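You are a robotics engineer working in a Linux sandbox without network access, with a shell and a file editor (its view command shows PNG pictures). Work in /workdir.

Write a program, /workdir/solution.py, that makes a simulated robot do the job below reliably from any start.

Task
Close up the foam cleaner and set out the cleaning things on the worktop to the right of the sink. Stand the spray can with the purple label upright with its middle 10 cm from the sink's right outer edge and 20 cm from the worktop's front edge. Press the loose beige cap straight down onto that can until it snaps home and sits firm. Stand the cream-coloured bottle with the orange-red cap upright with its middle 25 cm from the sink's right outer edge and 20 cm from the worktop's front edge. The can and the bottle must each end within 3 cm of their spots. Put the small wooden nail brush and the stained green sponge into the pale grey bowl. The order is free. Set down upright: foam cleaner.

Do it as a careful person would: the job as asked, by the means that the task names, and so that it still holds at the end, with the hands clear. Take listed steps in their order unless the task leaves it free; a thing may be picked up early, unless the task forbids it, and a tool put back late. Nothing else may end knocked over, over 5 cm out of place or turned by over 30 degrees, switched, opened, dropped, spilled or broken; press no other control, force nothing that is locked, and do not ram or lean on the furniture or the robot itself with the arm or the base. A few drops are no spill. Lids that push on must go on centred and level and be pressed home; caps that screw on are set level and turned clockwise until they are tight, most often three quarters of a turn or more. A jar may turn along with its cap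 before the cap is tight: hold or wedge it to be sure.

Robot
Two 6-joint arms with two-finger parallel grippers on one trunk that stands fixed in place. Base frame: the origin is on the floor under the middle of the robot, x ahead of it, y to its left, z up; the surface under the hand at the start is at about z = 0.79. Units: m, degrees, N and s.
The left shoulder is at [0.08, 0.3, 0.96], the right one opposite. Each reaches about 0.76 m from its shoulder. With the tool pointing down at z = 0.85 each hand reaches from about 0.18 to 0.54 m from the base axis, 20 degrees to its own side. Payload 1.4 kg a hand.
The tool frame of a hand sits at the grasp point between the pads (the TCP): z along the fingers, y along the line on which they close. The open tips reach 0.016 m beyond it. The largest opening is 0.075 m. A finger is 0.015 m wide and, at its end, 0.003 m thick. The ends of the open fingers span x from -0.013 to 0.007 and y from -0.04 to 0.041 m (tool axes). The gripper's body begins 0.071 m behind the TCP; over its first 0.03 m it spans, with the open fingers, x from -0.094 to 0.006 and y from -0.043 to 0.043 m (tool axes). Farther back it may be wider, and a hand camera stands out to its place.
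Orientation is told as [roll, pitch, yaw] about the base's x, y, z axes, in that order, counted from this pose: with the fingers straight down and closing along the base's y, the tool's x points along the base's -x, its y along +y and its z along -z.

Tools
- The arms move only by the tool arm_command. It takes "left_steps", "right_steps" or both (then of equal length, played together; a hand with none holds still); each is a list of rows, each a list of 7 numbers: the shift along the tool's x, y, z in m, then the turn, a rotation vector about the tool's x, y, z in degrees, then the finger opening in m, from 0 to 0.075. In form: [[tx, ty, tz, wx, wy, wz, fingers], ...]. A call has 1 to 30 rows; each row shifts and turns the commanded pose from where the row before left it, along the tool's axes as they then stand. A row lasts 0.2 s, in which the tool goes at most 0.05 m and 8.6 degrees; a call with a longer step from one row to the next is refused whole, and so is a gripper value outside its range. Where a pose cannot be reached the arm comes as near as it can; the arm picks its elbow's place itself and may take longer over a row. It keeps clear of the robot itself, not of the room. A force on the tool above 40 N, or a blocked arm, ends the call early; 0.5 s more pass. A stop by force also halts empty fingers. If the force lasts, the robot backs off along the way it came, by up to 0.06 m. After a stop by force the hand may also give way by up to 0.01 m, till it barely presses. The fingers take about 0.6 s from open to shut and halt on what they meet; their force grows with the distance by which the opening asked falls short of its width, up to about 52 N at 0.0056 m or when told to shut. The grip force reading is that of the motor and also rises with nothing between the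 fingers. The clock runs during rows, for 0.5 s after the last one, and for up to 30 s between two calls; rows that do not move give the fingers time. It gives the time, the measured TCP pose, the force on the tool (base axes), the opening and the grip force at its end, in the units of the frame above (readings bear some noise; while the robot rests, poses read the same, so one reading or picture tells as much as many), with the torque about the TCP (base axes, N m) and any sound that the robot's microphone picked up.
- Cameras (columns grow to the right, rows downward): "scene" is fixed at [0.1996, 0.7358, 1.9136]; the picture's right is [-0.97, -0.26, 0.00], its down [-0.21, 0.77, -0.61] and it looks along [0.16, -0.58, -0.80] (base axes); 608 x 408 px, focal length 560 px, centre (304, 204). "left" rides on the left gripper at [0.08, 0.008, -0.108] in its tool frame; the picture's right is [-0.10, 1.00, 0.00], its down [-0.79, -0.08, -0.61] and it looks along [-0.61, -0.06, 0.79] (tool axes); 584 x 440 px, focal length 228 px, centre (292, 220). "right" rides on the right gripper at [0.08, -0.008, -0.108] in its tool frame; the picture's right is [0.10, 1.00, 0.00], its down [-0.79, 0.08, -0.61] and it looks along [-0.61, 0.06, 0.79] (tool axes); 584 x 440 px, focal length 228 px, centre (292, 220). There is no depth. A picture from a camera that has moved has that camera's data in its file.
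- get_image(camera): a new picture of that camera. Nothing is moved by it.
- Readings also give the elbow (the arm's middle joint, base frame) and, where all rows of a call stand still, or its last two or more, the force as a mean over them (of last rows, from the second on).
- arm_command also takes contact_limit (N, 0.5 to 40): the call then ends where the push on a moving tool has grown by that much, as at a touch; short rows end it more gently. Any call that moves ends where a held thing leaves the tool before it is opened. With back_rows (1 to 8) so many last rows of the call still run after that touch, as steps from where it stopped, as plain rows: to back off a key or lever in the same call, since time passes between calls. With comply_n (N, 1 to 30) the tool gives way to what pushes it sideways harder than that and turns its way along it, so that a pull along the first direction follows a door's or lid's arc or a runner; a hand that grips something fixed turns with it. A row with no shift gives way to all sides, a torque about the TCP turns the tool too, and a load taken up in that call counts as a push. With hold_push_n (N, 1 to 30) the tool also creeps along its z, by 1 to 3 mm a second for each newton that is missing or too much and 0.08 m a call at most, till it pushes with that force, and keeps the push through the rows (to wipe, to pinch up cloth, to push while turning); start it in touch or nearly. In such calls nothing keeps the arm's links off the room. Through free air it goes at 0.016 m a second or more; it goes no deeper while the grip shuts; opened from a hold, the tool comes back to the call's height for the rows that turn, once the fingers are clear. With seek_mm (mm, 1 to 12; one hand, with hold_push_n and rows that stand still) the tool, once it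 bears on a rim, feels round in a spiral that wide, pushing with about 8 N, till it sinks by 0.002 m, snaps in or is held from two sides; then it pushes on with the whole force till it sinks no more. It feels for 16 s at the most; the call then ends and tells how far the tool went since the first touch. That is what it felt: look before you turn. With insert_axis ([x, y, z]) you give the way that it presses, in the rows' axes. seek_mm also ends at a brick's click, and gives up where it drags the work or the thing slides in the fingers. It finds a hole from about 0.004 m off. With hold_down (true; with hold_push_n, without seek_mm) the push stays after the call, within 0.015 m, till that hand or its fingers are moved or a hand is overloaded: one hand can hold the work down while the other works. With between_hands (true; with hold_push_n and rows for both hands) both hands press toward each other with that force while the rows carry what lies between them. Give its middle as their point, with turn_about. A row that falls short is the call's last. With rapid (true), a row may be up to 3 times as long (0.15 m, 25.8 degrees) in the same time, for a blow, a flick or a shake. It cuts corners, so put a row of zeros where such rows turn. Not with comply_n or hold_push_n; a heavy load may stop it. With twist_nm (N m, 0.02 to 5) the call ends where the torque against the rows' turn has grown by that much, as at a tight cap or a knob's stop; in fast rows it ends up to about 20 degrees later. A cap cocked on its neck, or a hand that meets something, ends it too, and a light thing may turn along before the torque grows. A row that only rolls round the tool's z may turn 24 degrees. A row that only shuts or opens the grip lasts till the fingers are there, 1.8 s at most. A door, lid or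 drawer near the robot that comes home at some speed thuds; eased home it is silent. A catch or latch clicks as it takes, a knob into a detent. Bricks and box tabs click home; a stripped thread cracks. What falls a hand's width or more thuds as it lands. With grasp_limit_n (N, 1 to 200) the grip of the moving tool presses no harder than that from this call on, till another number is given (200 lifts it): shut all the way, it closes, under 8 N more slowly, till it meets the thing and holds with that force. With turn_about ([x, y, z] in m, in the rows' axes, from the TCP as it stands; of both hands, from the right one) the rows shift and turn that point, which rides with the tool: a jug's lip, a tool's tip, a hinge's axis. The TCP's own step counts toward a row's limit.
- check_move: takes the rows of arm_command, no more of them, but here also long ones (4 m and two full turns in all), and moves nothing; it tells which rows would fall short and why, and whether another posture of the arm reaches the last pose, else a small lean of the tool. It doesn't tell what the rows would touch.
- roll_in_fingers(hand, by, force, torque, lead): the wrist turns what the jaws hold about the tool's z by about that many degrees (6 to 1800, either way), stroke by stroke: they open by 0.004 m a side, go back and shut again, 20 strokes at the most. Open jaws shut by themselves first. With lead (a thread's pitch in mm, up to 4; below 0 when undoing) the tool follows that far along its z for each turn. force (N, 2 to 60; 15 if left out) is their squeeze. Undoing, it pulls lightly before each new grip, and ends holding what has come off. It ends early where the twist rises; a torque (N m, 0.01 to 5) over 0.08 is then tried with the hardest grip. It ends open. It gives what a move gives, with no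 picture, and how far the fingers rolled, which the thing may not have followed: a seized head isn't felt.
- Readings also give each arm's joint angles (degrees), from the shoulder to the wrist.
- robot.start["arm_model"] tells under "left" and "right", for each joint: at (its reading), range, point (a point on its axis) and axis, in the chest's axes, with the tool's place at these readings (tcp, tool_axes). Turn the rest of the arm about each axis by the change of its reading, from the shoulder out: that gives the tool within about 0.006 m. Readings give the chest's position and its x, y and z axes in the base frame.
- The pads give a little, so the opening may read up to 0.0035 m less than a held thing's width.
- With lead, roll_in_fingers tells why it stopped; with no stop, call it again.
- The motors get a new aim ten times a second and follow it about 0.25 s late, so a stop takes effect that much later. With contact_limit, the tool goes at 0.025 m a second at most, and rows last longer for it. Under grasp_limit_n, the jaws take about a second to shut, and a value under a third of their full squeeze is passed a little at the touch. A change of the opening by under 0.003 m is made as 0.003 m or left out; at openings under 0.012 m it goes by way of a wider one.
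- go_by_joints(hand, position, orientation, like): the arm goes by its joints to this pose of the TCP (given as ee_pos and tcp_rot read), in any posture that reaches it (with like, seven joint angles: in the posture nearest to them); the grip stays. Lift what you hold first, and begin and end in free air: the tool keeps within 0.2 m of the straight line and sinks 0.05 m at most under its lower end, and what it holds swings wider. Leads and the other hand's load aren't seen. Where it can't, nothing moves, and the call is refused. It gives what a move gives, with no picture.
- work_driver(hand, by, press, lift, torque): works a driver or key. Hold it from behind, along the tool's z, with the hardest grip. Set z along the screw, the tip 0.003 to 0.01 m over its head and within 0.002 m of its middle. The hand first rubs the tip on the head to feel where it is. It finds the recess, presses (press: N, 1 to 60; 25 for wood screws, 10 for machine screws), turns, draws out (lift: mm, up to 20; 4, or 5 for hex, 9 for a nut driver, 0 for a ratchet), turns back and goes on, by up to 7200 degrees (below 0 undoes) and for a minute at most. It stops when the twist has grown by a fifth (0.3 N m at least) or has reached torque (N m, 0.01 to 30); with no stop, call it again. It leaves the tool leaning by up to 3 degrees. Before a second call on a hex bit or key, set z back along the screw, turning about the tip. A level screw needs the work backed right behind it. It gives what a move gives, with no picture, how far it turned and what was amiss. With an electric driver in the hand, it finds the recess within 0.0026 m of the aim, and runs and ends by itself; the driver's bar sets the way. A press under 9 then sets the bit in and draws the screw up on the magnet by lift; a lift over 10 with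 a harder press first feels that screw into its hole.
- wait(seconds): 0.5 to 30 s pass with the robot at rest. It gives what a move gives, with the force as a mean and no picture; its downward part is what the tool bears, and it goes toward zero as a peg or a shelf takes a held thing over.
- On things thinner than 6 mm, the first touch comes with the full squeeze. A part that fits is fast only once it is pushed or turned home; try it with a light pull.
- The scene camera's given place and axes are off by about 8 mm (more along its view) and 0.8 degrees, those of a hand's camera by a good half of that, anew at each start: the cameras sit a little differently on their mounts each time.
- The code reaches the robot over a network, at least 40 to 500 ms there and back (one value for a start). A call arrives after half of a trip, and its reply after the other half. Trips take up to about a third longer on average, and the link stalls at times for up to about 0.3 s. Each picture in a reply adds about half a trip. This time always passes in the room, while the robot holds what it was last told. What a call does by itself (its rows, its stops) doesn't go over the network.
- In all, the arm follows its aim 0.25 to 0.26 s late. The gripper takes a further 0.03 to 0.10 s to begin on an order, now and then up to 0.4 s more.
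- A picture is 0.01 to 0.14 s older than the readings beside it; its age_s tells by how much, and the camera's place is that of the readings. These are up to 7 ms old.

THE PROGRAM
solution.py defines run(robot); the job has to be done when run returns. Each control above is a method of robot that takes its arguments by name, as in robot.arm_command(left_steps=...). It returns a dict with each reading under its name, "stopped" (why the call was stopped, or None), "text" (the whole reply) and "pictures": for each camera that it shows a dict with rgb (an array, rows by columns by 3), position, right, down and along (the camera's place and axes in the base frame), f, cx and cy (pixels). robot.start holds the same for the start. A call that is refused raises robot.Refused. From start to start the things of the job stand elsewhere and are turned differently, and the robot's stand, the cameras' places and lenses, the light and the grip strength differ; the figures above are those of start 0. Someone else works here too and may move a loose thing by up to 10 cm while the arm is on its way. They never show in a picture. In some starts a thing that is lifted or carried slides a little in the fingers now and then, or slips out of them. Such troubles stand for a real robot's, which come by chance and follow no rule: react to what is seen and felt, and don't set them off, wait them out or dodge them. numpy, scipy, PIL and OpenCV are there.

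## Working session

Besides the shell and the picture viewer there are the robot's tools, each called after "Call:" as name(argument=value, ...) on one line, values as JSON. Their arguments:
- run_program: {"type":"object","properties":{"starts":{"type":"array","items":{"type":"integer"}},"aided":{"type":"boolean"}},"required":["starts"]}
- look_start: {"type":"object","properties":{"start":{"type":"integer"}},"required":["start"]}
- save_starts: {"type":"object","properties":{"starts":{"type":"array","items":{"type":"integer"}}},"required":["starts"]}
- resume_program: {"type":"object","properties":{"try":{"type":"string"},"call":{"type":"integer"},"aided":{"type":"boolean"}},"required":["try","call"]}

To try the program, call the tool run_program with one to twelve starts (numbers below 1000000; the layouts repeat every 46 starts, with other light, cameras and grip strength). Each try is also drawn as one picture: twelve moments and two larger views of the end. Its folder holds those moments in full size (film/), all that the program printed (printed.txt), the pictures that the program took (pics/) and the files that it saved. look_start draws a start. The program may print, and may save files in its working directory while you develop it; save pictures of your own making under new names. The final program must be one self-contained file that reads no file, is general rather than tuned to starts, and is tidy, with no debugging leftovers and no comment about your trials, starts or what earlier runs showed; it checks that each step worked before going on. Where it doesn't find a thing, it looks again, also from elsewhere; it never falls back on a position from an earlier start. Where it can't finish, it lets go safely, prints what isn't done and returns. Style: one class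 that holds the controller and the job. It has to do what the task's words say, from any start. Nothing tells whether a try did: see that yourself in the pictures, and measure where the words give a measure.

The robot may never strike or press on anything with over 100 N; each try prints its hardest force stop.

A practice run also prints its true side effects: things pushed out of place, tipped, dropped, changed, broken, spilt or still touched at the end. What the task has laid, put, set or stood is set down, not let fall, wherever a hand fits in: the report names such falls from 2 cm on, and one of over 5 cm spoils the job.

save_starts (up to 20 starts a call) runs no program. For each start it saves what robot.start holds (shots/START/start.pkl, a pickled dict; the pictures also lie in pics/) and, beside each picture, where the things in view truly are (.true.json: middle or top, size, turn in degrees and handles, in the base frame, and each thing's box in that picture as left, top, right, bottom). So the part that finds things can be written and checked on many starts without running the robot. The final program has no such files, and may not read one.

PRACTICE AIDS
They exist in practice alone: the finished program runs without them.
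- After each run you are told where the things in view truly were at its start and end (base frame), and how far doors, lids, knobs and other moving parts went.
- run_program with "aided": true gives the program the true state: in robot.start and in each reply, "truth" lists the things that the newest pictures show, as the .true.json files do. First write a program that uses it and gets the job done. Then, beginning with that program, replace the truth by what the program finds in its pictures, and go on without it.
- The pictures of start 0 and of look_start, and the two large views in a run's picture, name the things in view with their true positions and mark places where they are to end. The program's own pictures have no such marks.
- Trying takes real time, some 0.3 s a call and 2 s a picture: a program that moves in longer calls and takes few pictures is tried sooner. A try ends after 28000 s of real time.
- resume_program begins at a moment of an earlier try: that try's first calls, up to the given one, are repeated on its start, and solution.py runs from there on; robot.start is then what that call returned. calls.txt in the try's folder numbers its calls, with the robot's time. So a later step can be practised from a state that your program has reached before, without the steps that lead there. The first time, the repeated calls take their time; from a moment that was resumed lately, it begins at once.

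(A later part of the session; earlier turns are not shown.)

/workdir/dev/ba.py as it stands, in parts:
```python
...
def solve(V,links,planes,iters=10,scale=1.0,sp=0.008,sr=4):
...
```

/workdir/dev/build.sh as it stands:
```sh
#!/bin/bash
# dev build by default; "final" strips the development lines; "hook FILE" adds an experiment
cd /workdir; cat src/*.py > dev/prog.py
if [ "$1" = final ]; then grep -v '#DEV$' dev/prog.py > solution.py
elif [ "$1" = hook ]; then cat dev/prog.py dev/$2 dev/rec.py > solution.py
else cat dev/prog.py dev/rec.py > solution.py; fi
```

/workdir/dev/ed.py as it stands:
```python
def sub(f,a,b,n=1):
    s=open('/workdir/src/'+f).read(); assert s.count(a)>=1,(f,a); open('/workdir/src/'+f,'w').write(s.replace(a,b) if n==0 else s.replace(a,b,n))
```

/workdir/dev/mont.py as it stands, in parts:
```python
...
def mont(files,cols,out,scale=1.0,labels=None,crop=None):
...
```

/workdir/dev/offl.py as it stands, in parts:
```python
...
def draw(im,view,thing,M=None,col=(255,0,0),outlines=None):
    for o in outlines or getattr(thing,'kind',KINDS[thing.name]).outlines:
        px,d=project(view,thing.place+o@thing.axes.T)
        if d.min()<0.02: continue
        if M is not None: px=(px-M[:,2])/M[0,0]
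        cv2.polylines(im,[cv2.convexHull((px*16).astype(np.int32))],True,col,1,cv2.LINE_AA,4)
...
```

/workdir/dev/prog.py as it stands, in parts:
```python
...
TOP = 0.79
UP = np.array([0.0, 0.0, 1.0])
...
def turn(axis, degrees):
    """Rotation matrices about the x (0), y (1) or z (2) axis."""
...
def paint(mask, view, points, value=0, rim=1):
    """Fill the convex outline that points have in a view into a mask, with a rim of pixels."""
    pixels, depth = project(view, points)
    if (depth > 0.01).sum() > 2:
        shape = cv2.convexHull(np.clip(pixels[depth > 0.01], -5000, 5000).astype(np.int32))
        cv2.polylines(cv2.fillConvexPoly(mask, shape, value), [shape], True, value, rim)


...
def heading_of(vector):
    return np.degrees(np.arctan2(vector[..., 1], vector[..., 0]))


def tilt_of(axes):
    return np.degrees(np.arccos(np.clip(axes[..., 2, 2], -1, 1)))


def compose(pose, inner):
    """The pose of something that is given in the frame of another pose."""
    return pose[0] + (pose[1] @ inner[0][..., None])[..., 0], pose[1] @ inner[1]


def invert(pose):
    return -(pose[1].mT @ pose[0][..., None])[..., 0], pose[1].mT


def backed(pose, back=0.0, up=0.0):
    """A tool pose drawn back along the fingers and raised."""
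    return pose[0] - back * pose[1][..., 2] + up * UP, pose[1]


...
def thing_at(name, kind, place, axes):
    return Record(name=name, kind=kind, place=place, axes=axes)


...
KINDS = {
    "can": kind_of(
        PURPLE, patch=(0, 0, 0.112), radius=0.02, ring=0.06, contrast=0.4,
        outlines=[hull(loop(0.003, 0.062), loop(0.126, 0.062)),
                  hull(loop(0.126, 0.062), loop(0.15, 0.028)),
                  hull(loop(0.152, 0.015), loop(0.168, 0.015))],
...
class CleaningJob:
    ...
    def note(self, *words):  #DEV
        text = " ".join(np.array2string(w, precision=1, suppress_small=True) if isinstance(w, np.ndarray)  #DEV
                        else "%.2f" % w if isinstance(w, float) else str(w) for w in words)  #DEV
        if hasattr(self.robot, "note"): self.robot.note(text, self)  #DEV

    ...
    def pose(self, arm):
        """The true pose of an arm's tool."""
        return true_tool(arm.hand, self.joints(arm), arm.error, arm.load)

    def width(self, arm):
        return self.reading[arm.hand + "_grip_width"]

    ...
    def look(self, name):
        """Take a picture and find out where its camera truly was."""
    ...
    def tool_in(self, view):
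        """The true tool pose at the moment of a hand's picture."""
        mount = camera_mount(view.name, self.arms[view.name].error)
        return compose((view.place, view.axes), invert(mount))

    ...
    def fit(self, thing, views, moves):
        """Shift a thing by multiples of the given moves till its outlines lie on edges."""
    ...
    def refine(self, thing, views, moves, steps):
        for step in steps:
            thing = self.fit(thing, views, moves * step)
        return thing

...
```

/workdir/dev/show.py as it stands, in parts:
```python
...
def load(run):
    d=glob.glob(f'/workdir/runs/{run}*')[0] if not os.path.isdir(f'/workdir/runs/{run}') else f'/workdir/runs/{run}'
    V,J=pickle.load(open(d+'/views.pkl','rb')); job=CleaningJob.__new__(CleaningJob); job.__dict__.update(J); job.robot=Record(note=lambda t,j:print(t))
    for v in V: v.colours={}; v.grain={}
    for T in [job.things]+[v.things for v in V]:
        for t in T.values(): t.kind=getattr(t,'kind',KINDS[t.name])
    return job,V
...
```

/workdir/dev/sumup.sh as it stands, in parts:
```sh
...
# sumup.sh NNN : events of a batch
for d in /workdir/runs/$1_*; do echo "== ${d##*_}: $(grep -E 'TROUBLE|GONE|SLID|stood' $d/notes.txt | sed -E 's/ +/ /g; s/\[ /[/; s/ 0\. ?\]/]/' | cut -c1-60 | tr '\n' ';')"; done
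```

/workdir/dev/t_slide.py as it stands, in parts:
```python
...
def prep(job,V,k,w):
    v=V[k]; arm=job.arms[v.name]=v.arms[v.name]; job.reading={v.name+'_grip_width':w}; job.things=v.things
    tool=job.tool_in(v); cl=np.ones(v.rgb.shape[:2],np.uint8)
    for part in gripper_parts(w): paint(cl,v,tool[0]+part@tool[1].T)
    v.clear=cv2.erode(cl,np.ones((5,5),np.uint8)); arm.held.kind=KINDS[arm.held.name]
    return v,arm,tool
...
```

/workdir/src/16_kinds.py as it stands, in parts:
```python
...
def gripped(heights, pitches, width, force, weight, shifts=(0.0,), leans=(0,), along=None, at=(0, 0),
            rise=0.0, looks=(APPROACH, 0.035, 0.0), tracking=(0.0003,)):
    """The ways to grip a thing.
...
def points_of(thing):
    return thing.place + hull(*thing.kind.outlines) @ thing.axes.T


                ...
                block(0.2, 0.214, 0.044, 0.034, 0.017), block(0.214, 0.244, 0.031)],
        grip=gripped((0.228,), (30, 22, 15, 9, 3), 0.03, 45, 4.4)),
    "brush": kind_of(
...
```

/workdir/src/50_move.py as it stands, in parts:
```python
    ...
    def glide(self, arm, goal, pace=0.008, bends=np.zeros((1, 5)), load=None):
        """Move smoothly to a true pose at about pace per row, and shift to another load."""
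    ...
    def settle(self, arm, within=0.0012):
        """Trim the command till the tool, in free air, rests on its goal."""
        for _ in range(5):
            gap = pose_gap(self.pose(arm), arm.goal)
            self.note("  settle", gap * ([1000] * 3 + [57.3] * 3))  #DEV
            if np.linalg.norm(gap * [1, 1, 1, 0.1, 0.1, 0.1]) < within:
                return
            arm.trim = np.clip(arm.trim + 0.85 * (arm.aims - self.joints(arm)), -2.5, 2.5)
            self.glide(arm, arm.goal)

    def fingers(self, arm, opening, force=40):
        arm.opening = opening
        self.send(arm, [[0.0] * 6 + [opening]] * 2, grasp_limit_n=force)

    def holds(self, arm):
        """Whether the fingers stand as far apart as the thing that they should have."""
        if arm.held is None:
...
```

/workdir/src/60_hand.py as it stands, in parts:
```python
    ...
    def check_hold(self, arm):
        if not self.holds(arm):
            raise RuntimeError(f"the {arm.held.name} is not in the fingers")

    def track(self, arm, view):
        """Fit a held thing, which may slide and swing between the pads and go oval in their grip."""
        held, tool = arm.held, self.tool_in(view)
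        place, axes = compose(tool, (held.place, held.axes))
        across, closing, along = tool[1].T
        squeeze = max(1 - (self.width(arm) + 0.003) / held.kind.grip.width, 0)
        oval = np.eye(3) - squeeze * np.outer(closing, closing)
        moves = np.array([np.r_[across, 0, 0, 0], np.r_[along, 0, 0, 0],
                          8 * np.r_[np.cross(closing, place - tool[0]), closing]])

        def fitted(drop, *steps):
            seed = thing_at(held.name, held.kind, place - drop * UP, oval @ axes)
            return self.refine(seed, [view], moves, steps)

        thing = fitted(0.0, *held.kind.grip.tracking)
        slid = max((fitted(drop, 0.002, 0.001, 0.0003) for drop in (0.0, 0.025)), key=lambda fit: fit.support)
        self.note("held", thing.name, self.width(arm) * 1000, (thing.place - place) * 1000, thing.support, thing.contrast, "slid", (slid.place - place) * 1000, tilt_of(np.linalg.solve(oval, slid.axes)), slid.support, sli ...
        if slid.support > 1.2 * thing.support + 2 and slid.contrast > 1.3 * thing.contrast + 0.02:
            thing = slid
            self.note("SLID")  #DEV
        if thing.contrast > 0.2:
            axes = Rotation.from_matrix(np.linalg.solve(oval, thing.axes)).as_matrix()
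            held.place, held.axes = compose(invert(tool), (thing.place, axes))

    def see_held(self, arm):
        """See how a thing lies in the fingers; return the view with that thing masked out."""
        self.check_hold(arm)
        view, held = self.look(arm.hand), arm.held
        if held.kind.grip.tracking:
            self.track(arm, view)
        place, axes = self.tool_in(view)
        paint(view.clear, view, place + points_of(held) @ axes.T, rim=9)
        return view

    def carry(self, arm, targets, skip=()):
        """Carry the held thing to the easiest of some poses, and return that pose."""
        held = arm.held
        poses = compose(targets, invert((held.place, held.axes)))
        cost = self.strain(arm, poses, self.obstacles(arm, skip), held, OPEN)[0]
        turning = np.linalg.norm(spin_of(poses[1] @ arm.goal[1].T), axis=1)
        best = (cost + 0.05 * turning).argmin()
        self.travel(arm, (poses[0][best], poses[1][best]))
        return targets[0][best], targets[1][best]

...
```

View /tmp/m.png

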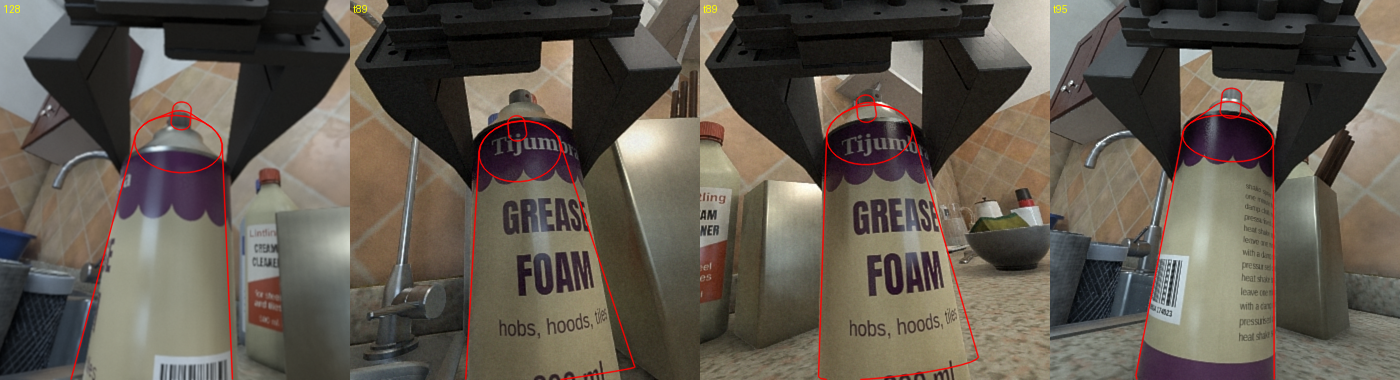

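```bash
cd /workdir/dev; cat > t_slide2.py <<'EOF'
from t_slide import *
ims=[];labs=[]
for run,k in [('029_start128',30),('020_start89',36),('020_start89',37),('020_start95',40)]:
    job,V=load(run); job.kinds=dict(KINDS); job.robot=Record()
    v,arm,tool=prep(job,V,k,0.061); held=arm.held
    place,axes=compose(tool,(held.place,held.axes)); across,closing,along=tool[1].T
    moves=np.array([np.r_[across,0,0,0],np.r_[along,0,0,0],8*np.r_[np.cross(closing,place-tool[0]),closing]])
    print(run,k,'foot',place,'tilt',tilt_of(axes),'tool-goal',(tool[0]-arm.goal[0])*1000)
    for nm,seed in [('ground',thing_at('can',held.kind,np.r_[place[:2],TOP],axes)),('upright',thing_at('can',held.kind,np.r_[(tool[0]+(place-tool[0])@axes@turn(2,heading_of(axes[:,0])).T)[:2],TOP],np.eye(3)))]:
        t0=job.refine(seed,[v],moves,(0.00001,))
        t=job.refine(seed,[v],moves,(0.001,0.0003))
        print('  ',nm,'%.1f %.2f %.2f -> %.1f %.2f %.2f'%(t0.support,t0.contrast,t0.tint,t.support,t.contrast,t.tint),(t.place*1000).round(0),tilt_of(t.axes).round(1))
        im=v.rgb.copy(); draw(im,v,seed,col=(0,255,0)); draw(im,v,t); draw(im,v,t,outlines=t.kind.bands,col=(0,0,255)); ims.append(np.ascontiguousarray(im[::-1,::-1])[60:440,120:470]); labs.append(run[-3:]+nm)
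mont(ims,4,'/tmp/m.png',1.0,labels=labs)
EOF
python3 t_slide2.py
```

```text
029_start128 30 foot [ 0.4914 -0.0888  0.8312] tilt 5.892010175695735 tool-goal [12.5458  3.5942 25.805 ]
   ground 29.8 0.18 0.84 -> 36.0 0.22 0.85 [497. -84. 791.] 5.7
   upright 30.9 0.19 0.81 -> 33.3 0.21 0.81 [488. -87. 790.] 2.6
020_start89 36 foot [0.6355 0.0625 0.8121] tilt 1.7389596662076954 tool-goal [ 3.5188 -0.5042  7.8719]
   ground 47.0 0.29 0.61 -> 55.8 0.35 0.55 [632.  63. 788.] 2.5
   upright 49.0 0.30 0.58 -> 58.0 0.37 0.60 [628.  64. 787.] 0.2
020_start89 37 foot [0.4754 0.003  0.8174] tilt 3.303325390849024 tool-goal [ 7.0072 -3.6103 13.497 ]
   ground 34.8 0.22 0.66 -> 49.1 0.30 0.53 [476.   2. 790.] 1.1
   upright 30.9 0.20 0.54 -> 46.6 0.28 0.37 [477.  -1. 782.] 2.7
020_start95 40 foot [ 0.4707 -0.0932  0.8031] tilt 0.23384023409422652 tool-goal [ 0.3391 -0.1595 -0.9637]
   ground 53.6 0.27 0.43 -> 80.3 0.40 0.43 [468. -95. 793.] 2.7
   upright 54.8 0.28 0.44 -> 79.1 0.40 0.43 [469. -94. 793.] 1.9
```

View /tmp/m.png

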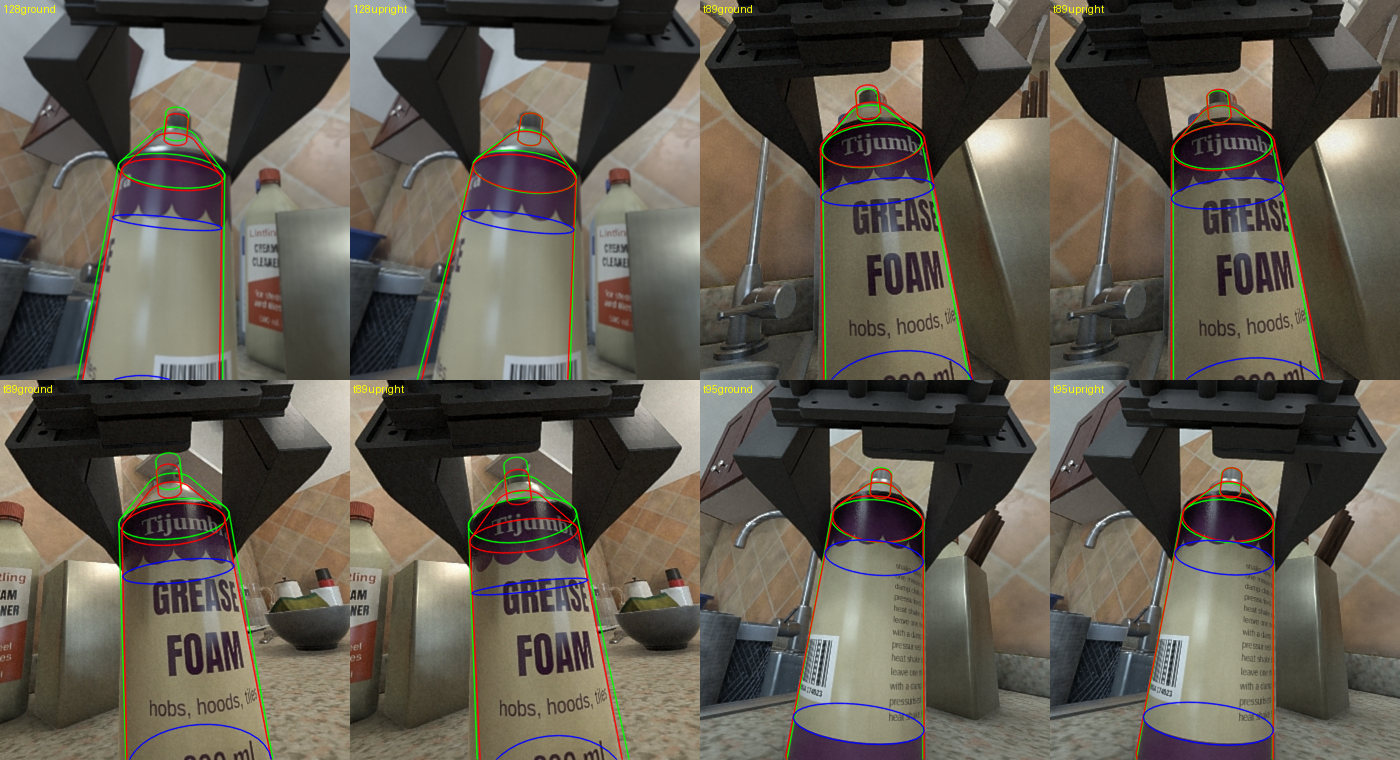

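```bash
cd /workdir/dev; cat > t_slide3.py <<'EOF'
from t_slide import *
import re, multiprocessing as mp
def one(run):
    out=[]
    try: job,V=load(run)
    except Exception: return out
    job.kinds=dict(KINDS); job.robot=Record()
    for l in open(f'/workdir/runs/{run}/notes.txt'):
        m=re.match(r'\d+\|(\d+) held (\w+) (\S+)',l)
        if not m or not KINDS[m[2]].grip.tracking: continue
        k,n,w=int(m[1]),m[2],float(m[3])/1000
        if V[k].arms[V[k].name].held.kind.blocks!=KINDS[n].blocks and n=='brush': continue
        v,arm,tool=prep(job,V,k,w); held=arm.held
        place,axes=compose(tool,(held.place,held.axes)); closing=tool[1][:,1]
        squeeze=max(1-(w+0.003)/held.kind.grip.width,0); oval=np.eye(3)-squeeze*np.outer(closing,closing)
        fits=[job.fit(thing_at(n,held.kind,place-d*UP,oval@axes),[v],0.0005*np.eye(6)[2:3]) for d in np.arange(0,0.05,0.006)]
        out.append((run,k,n,place[2]-TOP,[((place-f.place)[2],f.support,f.contrast,float(f.tint),float(f.sureness)) for f in fits]))
    return out
if __name__=='__main__':
    runs=[os.path.basename(d) for p in ('016','019','020','026','028','029') for d in sorted(glob.glob(f'/workdir/runs/{p}_*'))]
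    with mp.Pool(3,maxtasksperchild=2) as P: R=sum(P.map(one,runs,1),[])
    pickle.dump(R,open('/tmp/slide3.pkl','wb')); print(len(R))
EOF
time OMP_NUM_THREADS=1 python3 t_slide3.py; python3 - <<'EOF'
import pickle,numpy as np
R=pickle.load(open('/tmp/slide3.pkl','rb'))
for n in ('brush','can','cap','bottle'):
    rs=[r for r in R if r[2]==n]; print(n,len(rs),'sureness at 0: pct',np.percentile([r[4][0][4] for r in rs],[0,5,25,50,95]).round(2))
    for run,k,_,h,F in rs:
        F=np.array(F); ok=F[F[:,0]<h+0.004] if (F[:,0]<h+0.004).any() else F[:1]
        b=ok[ok[:,4].argmax()]
        if b[0]>0.0045 and b[4]>F[0,4]+0.05: print('  ',run,k,'h %.0f'%(h*1000),'zero: %.0f c%.2f t%.2f s%.2f'%(F[0,0]*1000,*F[0,2:]),'best: %.0f c%.2f t%.2f s%.2f'%(b[0]*1000,*b[2:]))
EOF
```

```text
multiprocessing.pool.RemoteTraceback: 
"""
Traceback (most recent call last):
  File "/workdir/dev/t_slide3.py", line 12, in one
    if V[k].arms[V[k].name].held.kind.blocks!=KINDS[n].blocks and n=='brush': continue
       ^^^^^^^^^^^^^^^^^^^^^^^^^^^^^^
AttributeError: 'types.SimpleNamespace' object has no attribute 'kind'
"""

The above exception was the direct cause of the following exception:

Traceback (most recent call last):
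  File "/workdir/dev/t_slide3.py", line 21, in <module>
    with mp.Pool(3,maxtasksperchild=2) as P: R=sum(P.map(one,runs,1),[])
                                                   ~~~~~^^^^^^^^^^^^
AttributeError: 'types.SimpleNamespace' object has no attribute 'kind'

real	0m11.652s
user	0m15.670s
sys	0m5.438s
Traceback (most recent call last):
  File "<stdin>", line 2, in <module>
FileNotFoundError: [Errno 2] No such file or directory: '/tmp/slide3.pkl'
```

```bash
cd /workdir; python3 - <<'EOF'
import glob,re,numpy as np
for d in sorted(glob.glob('runs/02[0689]_*')+glob.glob('runs/019_*')):
    try: L=open(d+'/notes.txt').read().split('\n')
    except: continue
    seq=[]
    for i,l in enumerate(L):
        if 'settle' in l: seq.append([float(x) for x in re.findall(r'-?\d+\.\d*',l.split('settle')[1])])
        else:
            if len(seq)>=5 and abs(seq[-1][2])>2.5: print(d[5:],[s[2] for s in seq],'|',l[:50])
            seq=[]
EOF
```

```text
020_start101 [9.3, 7.8, 7.8, 7.8, 7.9] | 238|71   lower 5.00 12.67 [-2.6, -1.3, 7.9]
020_start101 [-3.3, -3.6, -3.3, -3.0, 2.6] | 343|119 gripped bottle 30.40 41.60
020_start141 [6.0, 5.8, 4.9, 4.9, 4.9] | 98|31   lower 5.00 7.11 [5.1, 3.1, 1.0]
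020_start147 [6.3, -3.6, -3.8, -8.5, -7.0] | 119|38   locate 35 [-0.6 -0.  -0.2  0.1  0.1  0.2]
020_start89 [22.4, 21.5, 21.2, 20.8, 20.5] | 122|37   lower 5.00 25.38 [-2.0, 2.0, 6.7]
020_start95 [3.0, 2.0, 1.8, -2.9, -2.6] | 117|37   locate 7 [ 0.2 -0.1  0.2  0.1 -0.1 -0.1]
026_start103 [2.2, 0.6, 0.9, -3.0, -3.0] | 109|34   locate 189 [-0.1 -0.1 -0.  -0.1  0.1  0.1
026_start105 [29.6, 28.9, 28.3, 28.1, 28.1] | 97|30   lower 5.00 32.79 [-0.1, -1.8, 7.1]
026_start193 [3.8, 3.7, 3.6, 2.9, 2.6] | 96|31   lower 5.00 7.15 [-1.5, -0.1, 1.7]
028_start110 [-2.9, -2.8, -2.7, -2.6, -3.1] | 96|28 gripped can 61.40 45.90
028_start110 [1.8, 1.9, -3.5, -5.4, -5.3] | 167|44 gripped bottle 30.50 44.00
028_start118 [0.3, -6.4, -7.1, -6.6, -2.7] | 150|44 gripped bottle 30.30 40.60
028_start119 [-1.3, -1.5, -5.9, -6.2, -7.4] | 158|45 gripped bottle 30.40 42.30
029_start121 [12.8, 12.4, 12.2, 12.0, 11.7] | 160|46   lower 5.00 16.10 [-1.0, 2.0, 4.6]
029_start128 [36.0, 35.0, 34.7, 34.5, 34.5] | 96|30   lower 5.00 39.22 [-0.9, 0.5, 8.2]
```

```bash
cd /workdir/dev; sed -i "s/if V\[k\].arms\[V\[k\].name\].held.kind.blocks!=KINDS\[n\].blocks and n=='brush': continue/if n=='brush' and getattr(V[k].arms[V[k].name].held,'kind',KINDS[n]).blocks!=KINDS[n].blocks: continue/; s/np.arange(0,0.05,0.006)/np.r_[0,-.012,-.006,np.arange(0.006,0.05,0.006)]/" t_slide3.py; time OMP_NUM_THREADS=1 python3 t_slide3.py; cat > t_slide4.py <<'EOF'
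import pickle,numpy as np
R=pickle.load(open('/tmp/slide3.pkl','rb'))
for n in ('brush','can','cap','bottle'):
    rs=[r for r in R if r[2]==n]; print(n,len(rs),'sureness at 0: pct',np.percentile([r[4][0][4] for r in rs],[0,5,25,50,95]).round(2))
    for run,k,_,h,F in rs:
        F=np.array(F); ok=F[F[:,0]<h+0.004] if (F[:,0]<h+0.004).any() else F[:1]
        b=ok[ok[:,4].argmax()]
        if abs(b[0])>0.0045 and b[4]>F[0,4]+0.08: print('  ',run[1:3],run[9:],k,'h %.0f'%(h*1000),'zero: %.0f c%.2f t%.2f s%.2f'%(F[0,0]*1000,*F[0,2:]),'best: %.0f c%.2f t%.2f s%.2f'%(b[0]*1000,*b[2:]))
EOF
python3 t_slide4.py
```

```text
591
brush 129 sureness at 0: pct [0.79 0.99 1.15 1.24 1.35]
   16 63 15 h 12 zero: -3 c0.24 t0.51 s0.80 best: -5 c0.33 t0.46 s0.99
   19 82 18 h 13 zero: -3 c0.32 t0.70 s1.06 best: -5 c0.37 t0.66 s1.17
   20 86 15 h 13 zero: -3 c0.27 t0.72 s0.94 best: -6 c0.35 t0.68 s1.12
   28 111 15 h 14 zero: -3 c0.23 t0.55 s0.79 best: 12 c0.43 t0.79 s1.37
   28 112 16 h 80 zero: 3 c0.34 t0.64 s1.07 best: 5 c0.42 t0.69 s1.31
   29 124 16 h 84 zero: 3 c0.35 t0.66 s1.12 best: 5 c0.41 t0.73 s1.29
can 130 sureness at 0: pct [0.26 0.96 1.1  1.14 1.21]
   20 89 36 h 22 zero: 0 c0.19 t0.48 s0.66 best: 23 c0.30 t0.60 s0.99
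   20 95 40 h 13 zero: -3 c0.18 t0.52 s0.65 best: 10 c0.39 t0.45 s1.14
   26 105 30 h 36 zero: 0 c0.21 t0.36 s0.66 best: 33 c0.28 t0.77 s1.01
   29 128 30 h 41 zero: -2 c0.09 t0.06 s0.26 best: 41 c0.18 t0.84 s0.79
cap 199 sureness at 0: pct [0.28 0.91 1.07 1.24 1.59]
   16 66 37 h 191 zero: 3 c0.19 t0.63 s0.94 best: 6 c0.30 t0.69 s1.36
   19 77 36 h 12 zero: 2 c0.07 t0.42 s0.43 best: 13 c0.23 t0.72 s1.12
   19 79 37 h 189 zero: 3 c0.20 t0.78 s1.01 best: 6 c0.25 t0.85 s1.22
   19 95 111 h 17 zero: 3 c0.26 t0.85 s1.28 best: 5 c0.29 t0.90 s1.41
   20 101 71 h 151 zero: -3 c-0.02 t0.88 s0.28 best: -15 c0.32 t0.85 s1.47
   20 87 36 h 12 zero: 3 c0.17 t0.89 s0.95 best: 5 c0.22 t0.89 s1.14
   28 113 37 h 191 zero: 3 c0.09 t0.55 s0.55 best: 11 c0.24 t0.75 s1.15
   28 117 37 h 191 zero: 3 c0.13 t0.80 s0.79 best: 6 c0.28 t0.89 s1.35
   29 127 36 h 15 zero: 2 c0.02 t0.76 s0.37 best: 11 c0.23 t0.90 s1.19
bottle 133 sureness at 0: pct [0.2  0.44 0.59 0.68 0.95]
   28 112 45 h 7 zero: -3 c0.04 t0.22 s0.20 best: 9 c0.08 t0.69 s0.49
real	0m13.825s
user	0m21.176s
sys	0m4.573s
```

```bash
cd /workdir/dev; PYTHONPATH=. python3 - <<'EOF'
from ed import sub
import re
s=open('/workdir/src/60_hand.py').read()
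a=s.index('    def track(self, arm, view):'); b=s.index('    def carry(self')
s=s[:a]+'''    def track(self, arm, view):
        """Fit a held thing, which may slide down between the pads, shift a little and go oval."""
        held, tool = arm.held, self.tool_in(view)
        place, axes = compose(tool, (held.place, held.axes))
        across, closing, along = tool[1].T
        squeeze = max(1 - (self.width(arm) + 0.003) / held.kind.grip.width, 0)
        oval = np.eye(3) - squeeze * np.outer(closing, closing)
        moves = np.array([np.r_[across, 0, 0, 0], np.r_[along, 0, 0, 0],
                          8 * np.r_[np.cross(closing, place - tool[0]), closing]])

        def sunk(by):
            return thing_at(held.name, held.kind, place - by * UP, oval @ axes)

        slides = np.arange(-0.012, np.clip(place[2] - TOP, 0, 0.048) + 0.003, 0.006)
        slid = max((self.fit(sunk(by), [view], 0.0005 * np.eye(6)[2:3]) for by in slides),
                   key=lambda fit: fit.sureness)
        thing, slid = (self.refine(seed, [view], moves, held.kind.grip.tracking) for seed in (sunk(0), slid))
        self.note("held", thing.name, self.width(arm) * 1000, (thing.place - place) * 1000, thing.contrast, thing.sureness, "slid", (slid.place - place) * 1000, slid.contrast, slid.sureness)  #DEV
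        if slid.sureness > thing.sureness + 0.15:
            thing = slid
            self.note("SLID")  #DEV
        if thing.sureness > 0.7:
            axes = Rotation.from_matrix(np.linalg.solve(oval, thing.axes)).as_matrix()
            held.place, held.axes = compose(invert(tool), (thing.place, axes))

    def see_held(self, arm):
        """See how a thing lies in the fingers and make up for a slide; return the view past that thing."""
        self.check_hold(arm)
        view, held = self.look(arm.hand), arm.held
        before = held.place
        if held.kind.grip.tracking:
            self.track(arm, view)
        place, axes = self.tool_in(view)
        paint(view.clear, view, place + points_of(held) @ axes.T, rim=9)
        slide = axes[2] @ (before - held.place)
        if slide > 0.008:
            self.glide(arm, backed(arm.goal, up=slide), 0.005)
        return view

'''+s[b:]
open('/workdir/src/60_hand.py','w').write(s)
sub('16_kinds.py','grip=gripped((0.228,), (30, 22, 15, 9, 3), 0.03, 45, 4.4)),','grip=gripped((0.228,), (30, 22, 15, 9, 3), 0.03, 45, 4.4, tracking=())),')
sub('50_move.py','''        """Trim the command till the tool, in free air, rests on its goal."""
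        for _ in range(5):
''','''        """Trim the command till the tool rests on its goal, or on something that bears it up."""
        trim = arm.trim
        for _ in range(5):
''')
sub('50_move.py','''            self.glide(arm, arm.goal)

    def fingers''','''            self.glide(arm, arm.goal)
        above = self.pose(arm)[0][2] - arm.goal[0][2]
        if above > 0.006:
            arm.trim = trim
            self.note("BORNE", above * 1000)  #DEV
            self.glide(arm, backed(arm.goal, up=above))

    def fingers''')
EOF
cd ..; bash dev/build.sh; sed -i 's/TROUBLE|GONE|SLID|stood/TROUBLE|GONE|SLID|BORNE|stood/' dev/sumup.sh; cd dev; cat > t_slide5.py <<'EOF'
from t_slide import *
import re, multiprocessing as mp
def one(run):
    out=[]
    try: job,V=load(run)
    except Exception: return out
    job.kinds=dict(KINDS); L=[]; job.robot=Record(note=lambda t,j:L.append(t))
    for l in open(f'/workdir/runs/{run}/notes.txt'):
        m=re.match(r'\d+\|(\d+) held (\w+) (\S+)',l)
        if not m or not KINDS[m[2]].grip.tracking: continue
        k,n,w=int(m[1]),m[2],float(m[3])/1000
        if n=='brush' and getattr(V[k].arms[V[k].name].held,'kind',KINDS[n]).blocks!=KINDS[n].blocks: continue
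        v,arm,tool=prep(job,V,k,w); L.clear(); job.track(arm,v)
        s=float(L[0].split('slid')[0].split()[-1])
        if len(L)>1 or s<0.85: out.append(re.sub(' +',' ',' '.join([run[1:3],run[9:],str(k),*L])))
    return out
if __name__=='__main__':
    runs=[os.path.basename(d) for p in ('016','019','020','026','028','029') for d in sorted(glob.glob(f'/workdir/runs/{p}_*'))]
    with mp.Pool(3,maxtasksperchild=2) as P: print('\n'.join(sum(P.map(one,runs,1),[])))
EOF
OMP_NUM_THREADS=1 python3 t_slide5.py
```

```text
20 101 71 held cap 49.10 [1. 0.4 4.1] 0.02 0.43 slid [-6.2 -2.6 17.9] 0.47 1.99 SLID
20 89 36 held can 61.10 [-2.4 0.3 -0.1] 0.23 0.73 slid [ -3.9 0.5 -24.2] 0.34 1.09 SLID
20 89 37 held can 61.10 [ 0.9 -1. -0.4] 0.28 0.77 slid [ 2.8 -2.9 -25.6] 0.25 0.89
20 95 40 held can 60.80 [-2.9 -1.9 0.7] 0.19 0.67 slid [-0.5 -0.3 -9.6] 0.39 1.17 SLID
26 105 30 held can 61.40 [ 1.9 1.6 -0.6] 0.22 0.70 slid [ 1.7 1.4 -32.2] 0.29 1.03 SLID
28 110 29 held can 61.40 [-0.4 0. 1.3] 0.35 0.92 slid [ 0.8 -0.1 4.2] 0.46 1.20 SLID
28 111 15 held brush 35.50 [ 1. 1.7 -1.5] 0.23 0.78 slid [ 0. 0. -12.] 0.43 1.37 SLID
28 112 16 held brush 35.50 [-0.3 -0.1 -2.8] 0.36 1.13 slid [-1.5 -0.2 -4.4] 0.43 1.33 SLID
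29 128 30 held can 60.80 [-0.5 -0.3 2.3] 0.10 0.26 slid [ 0.5 0.4 -41.1] 0.21 0.86 SLID
```

```bash
cd /workdir; sed -i 's/slid.sureness > thing.sureness + 0.15/slid.sureness > thing.sureness + 0.1/' src/60_hand.py; bash dev/build.sh; rm -rf dev/src_v6; cp -r src dev/src_v6; rm -f runs/00*/views.pkl runs/01[0-5]*/views.pkl; df -h /workdir | tail -1
```

```text
/dev/vda        252G   13G   69G  16% /
```

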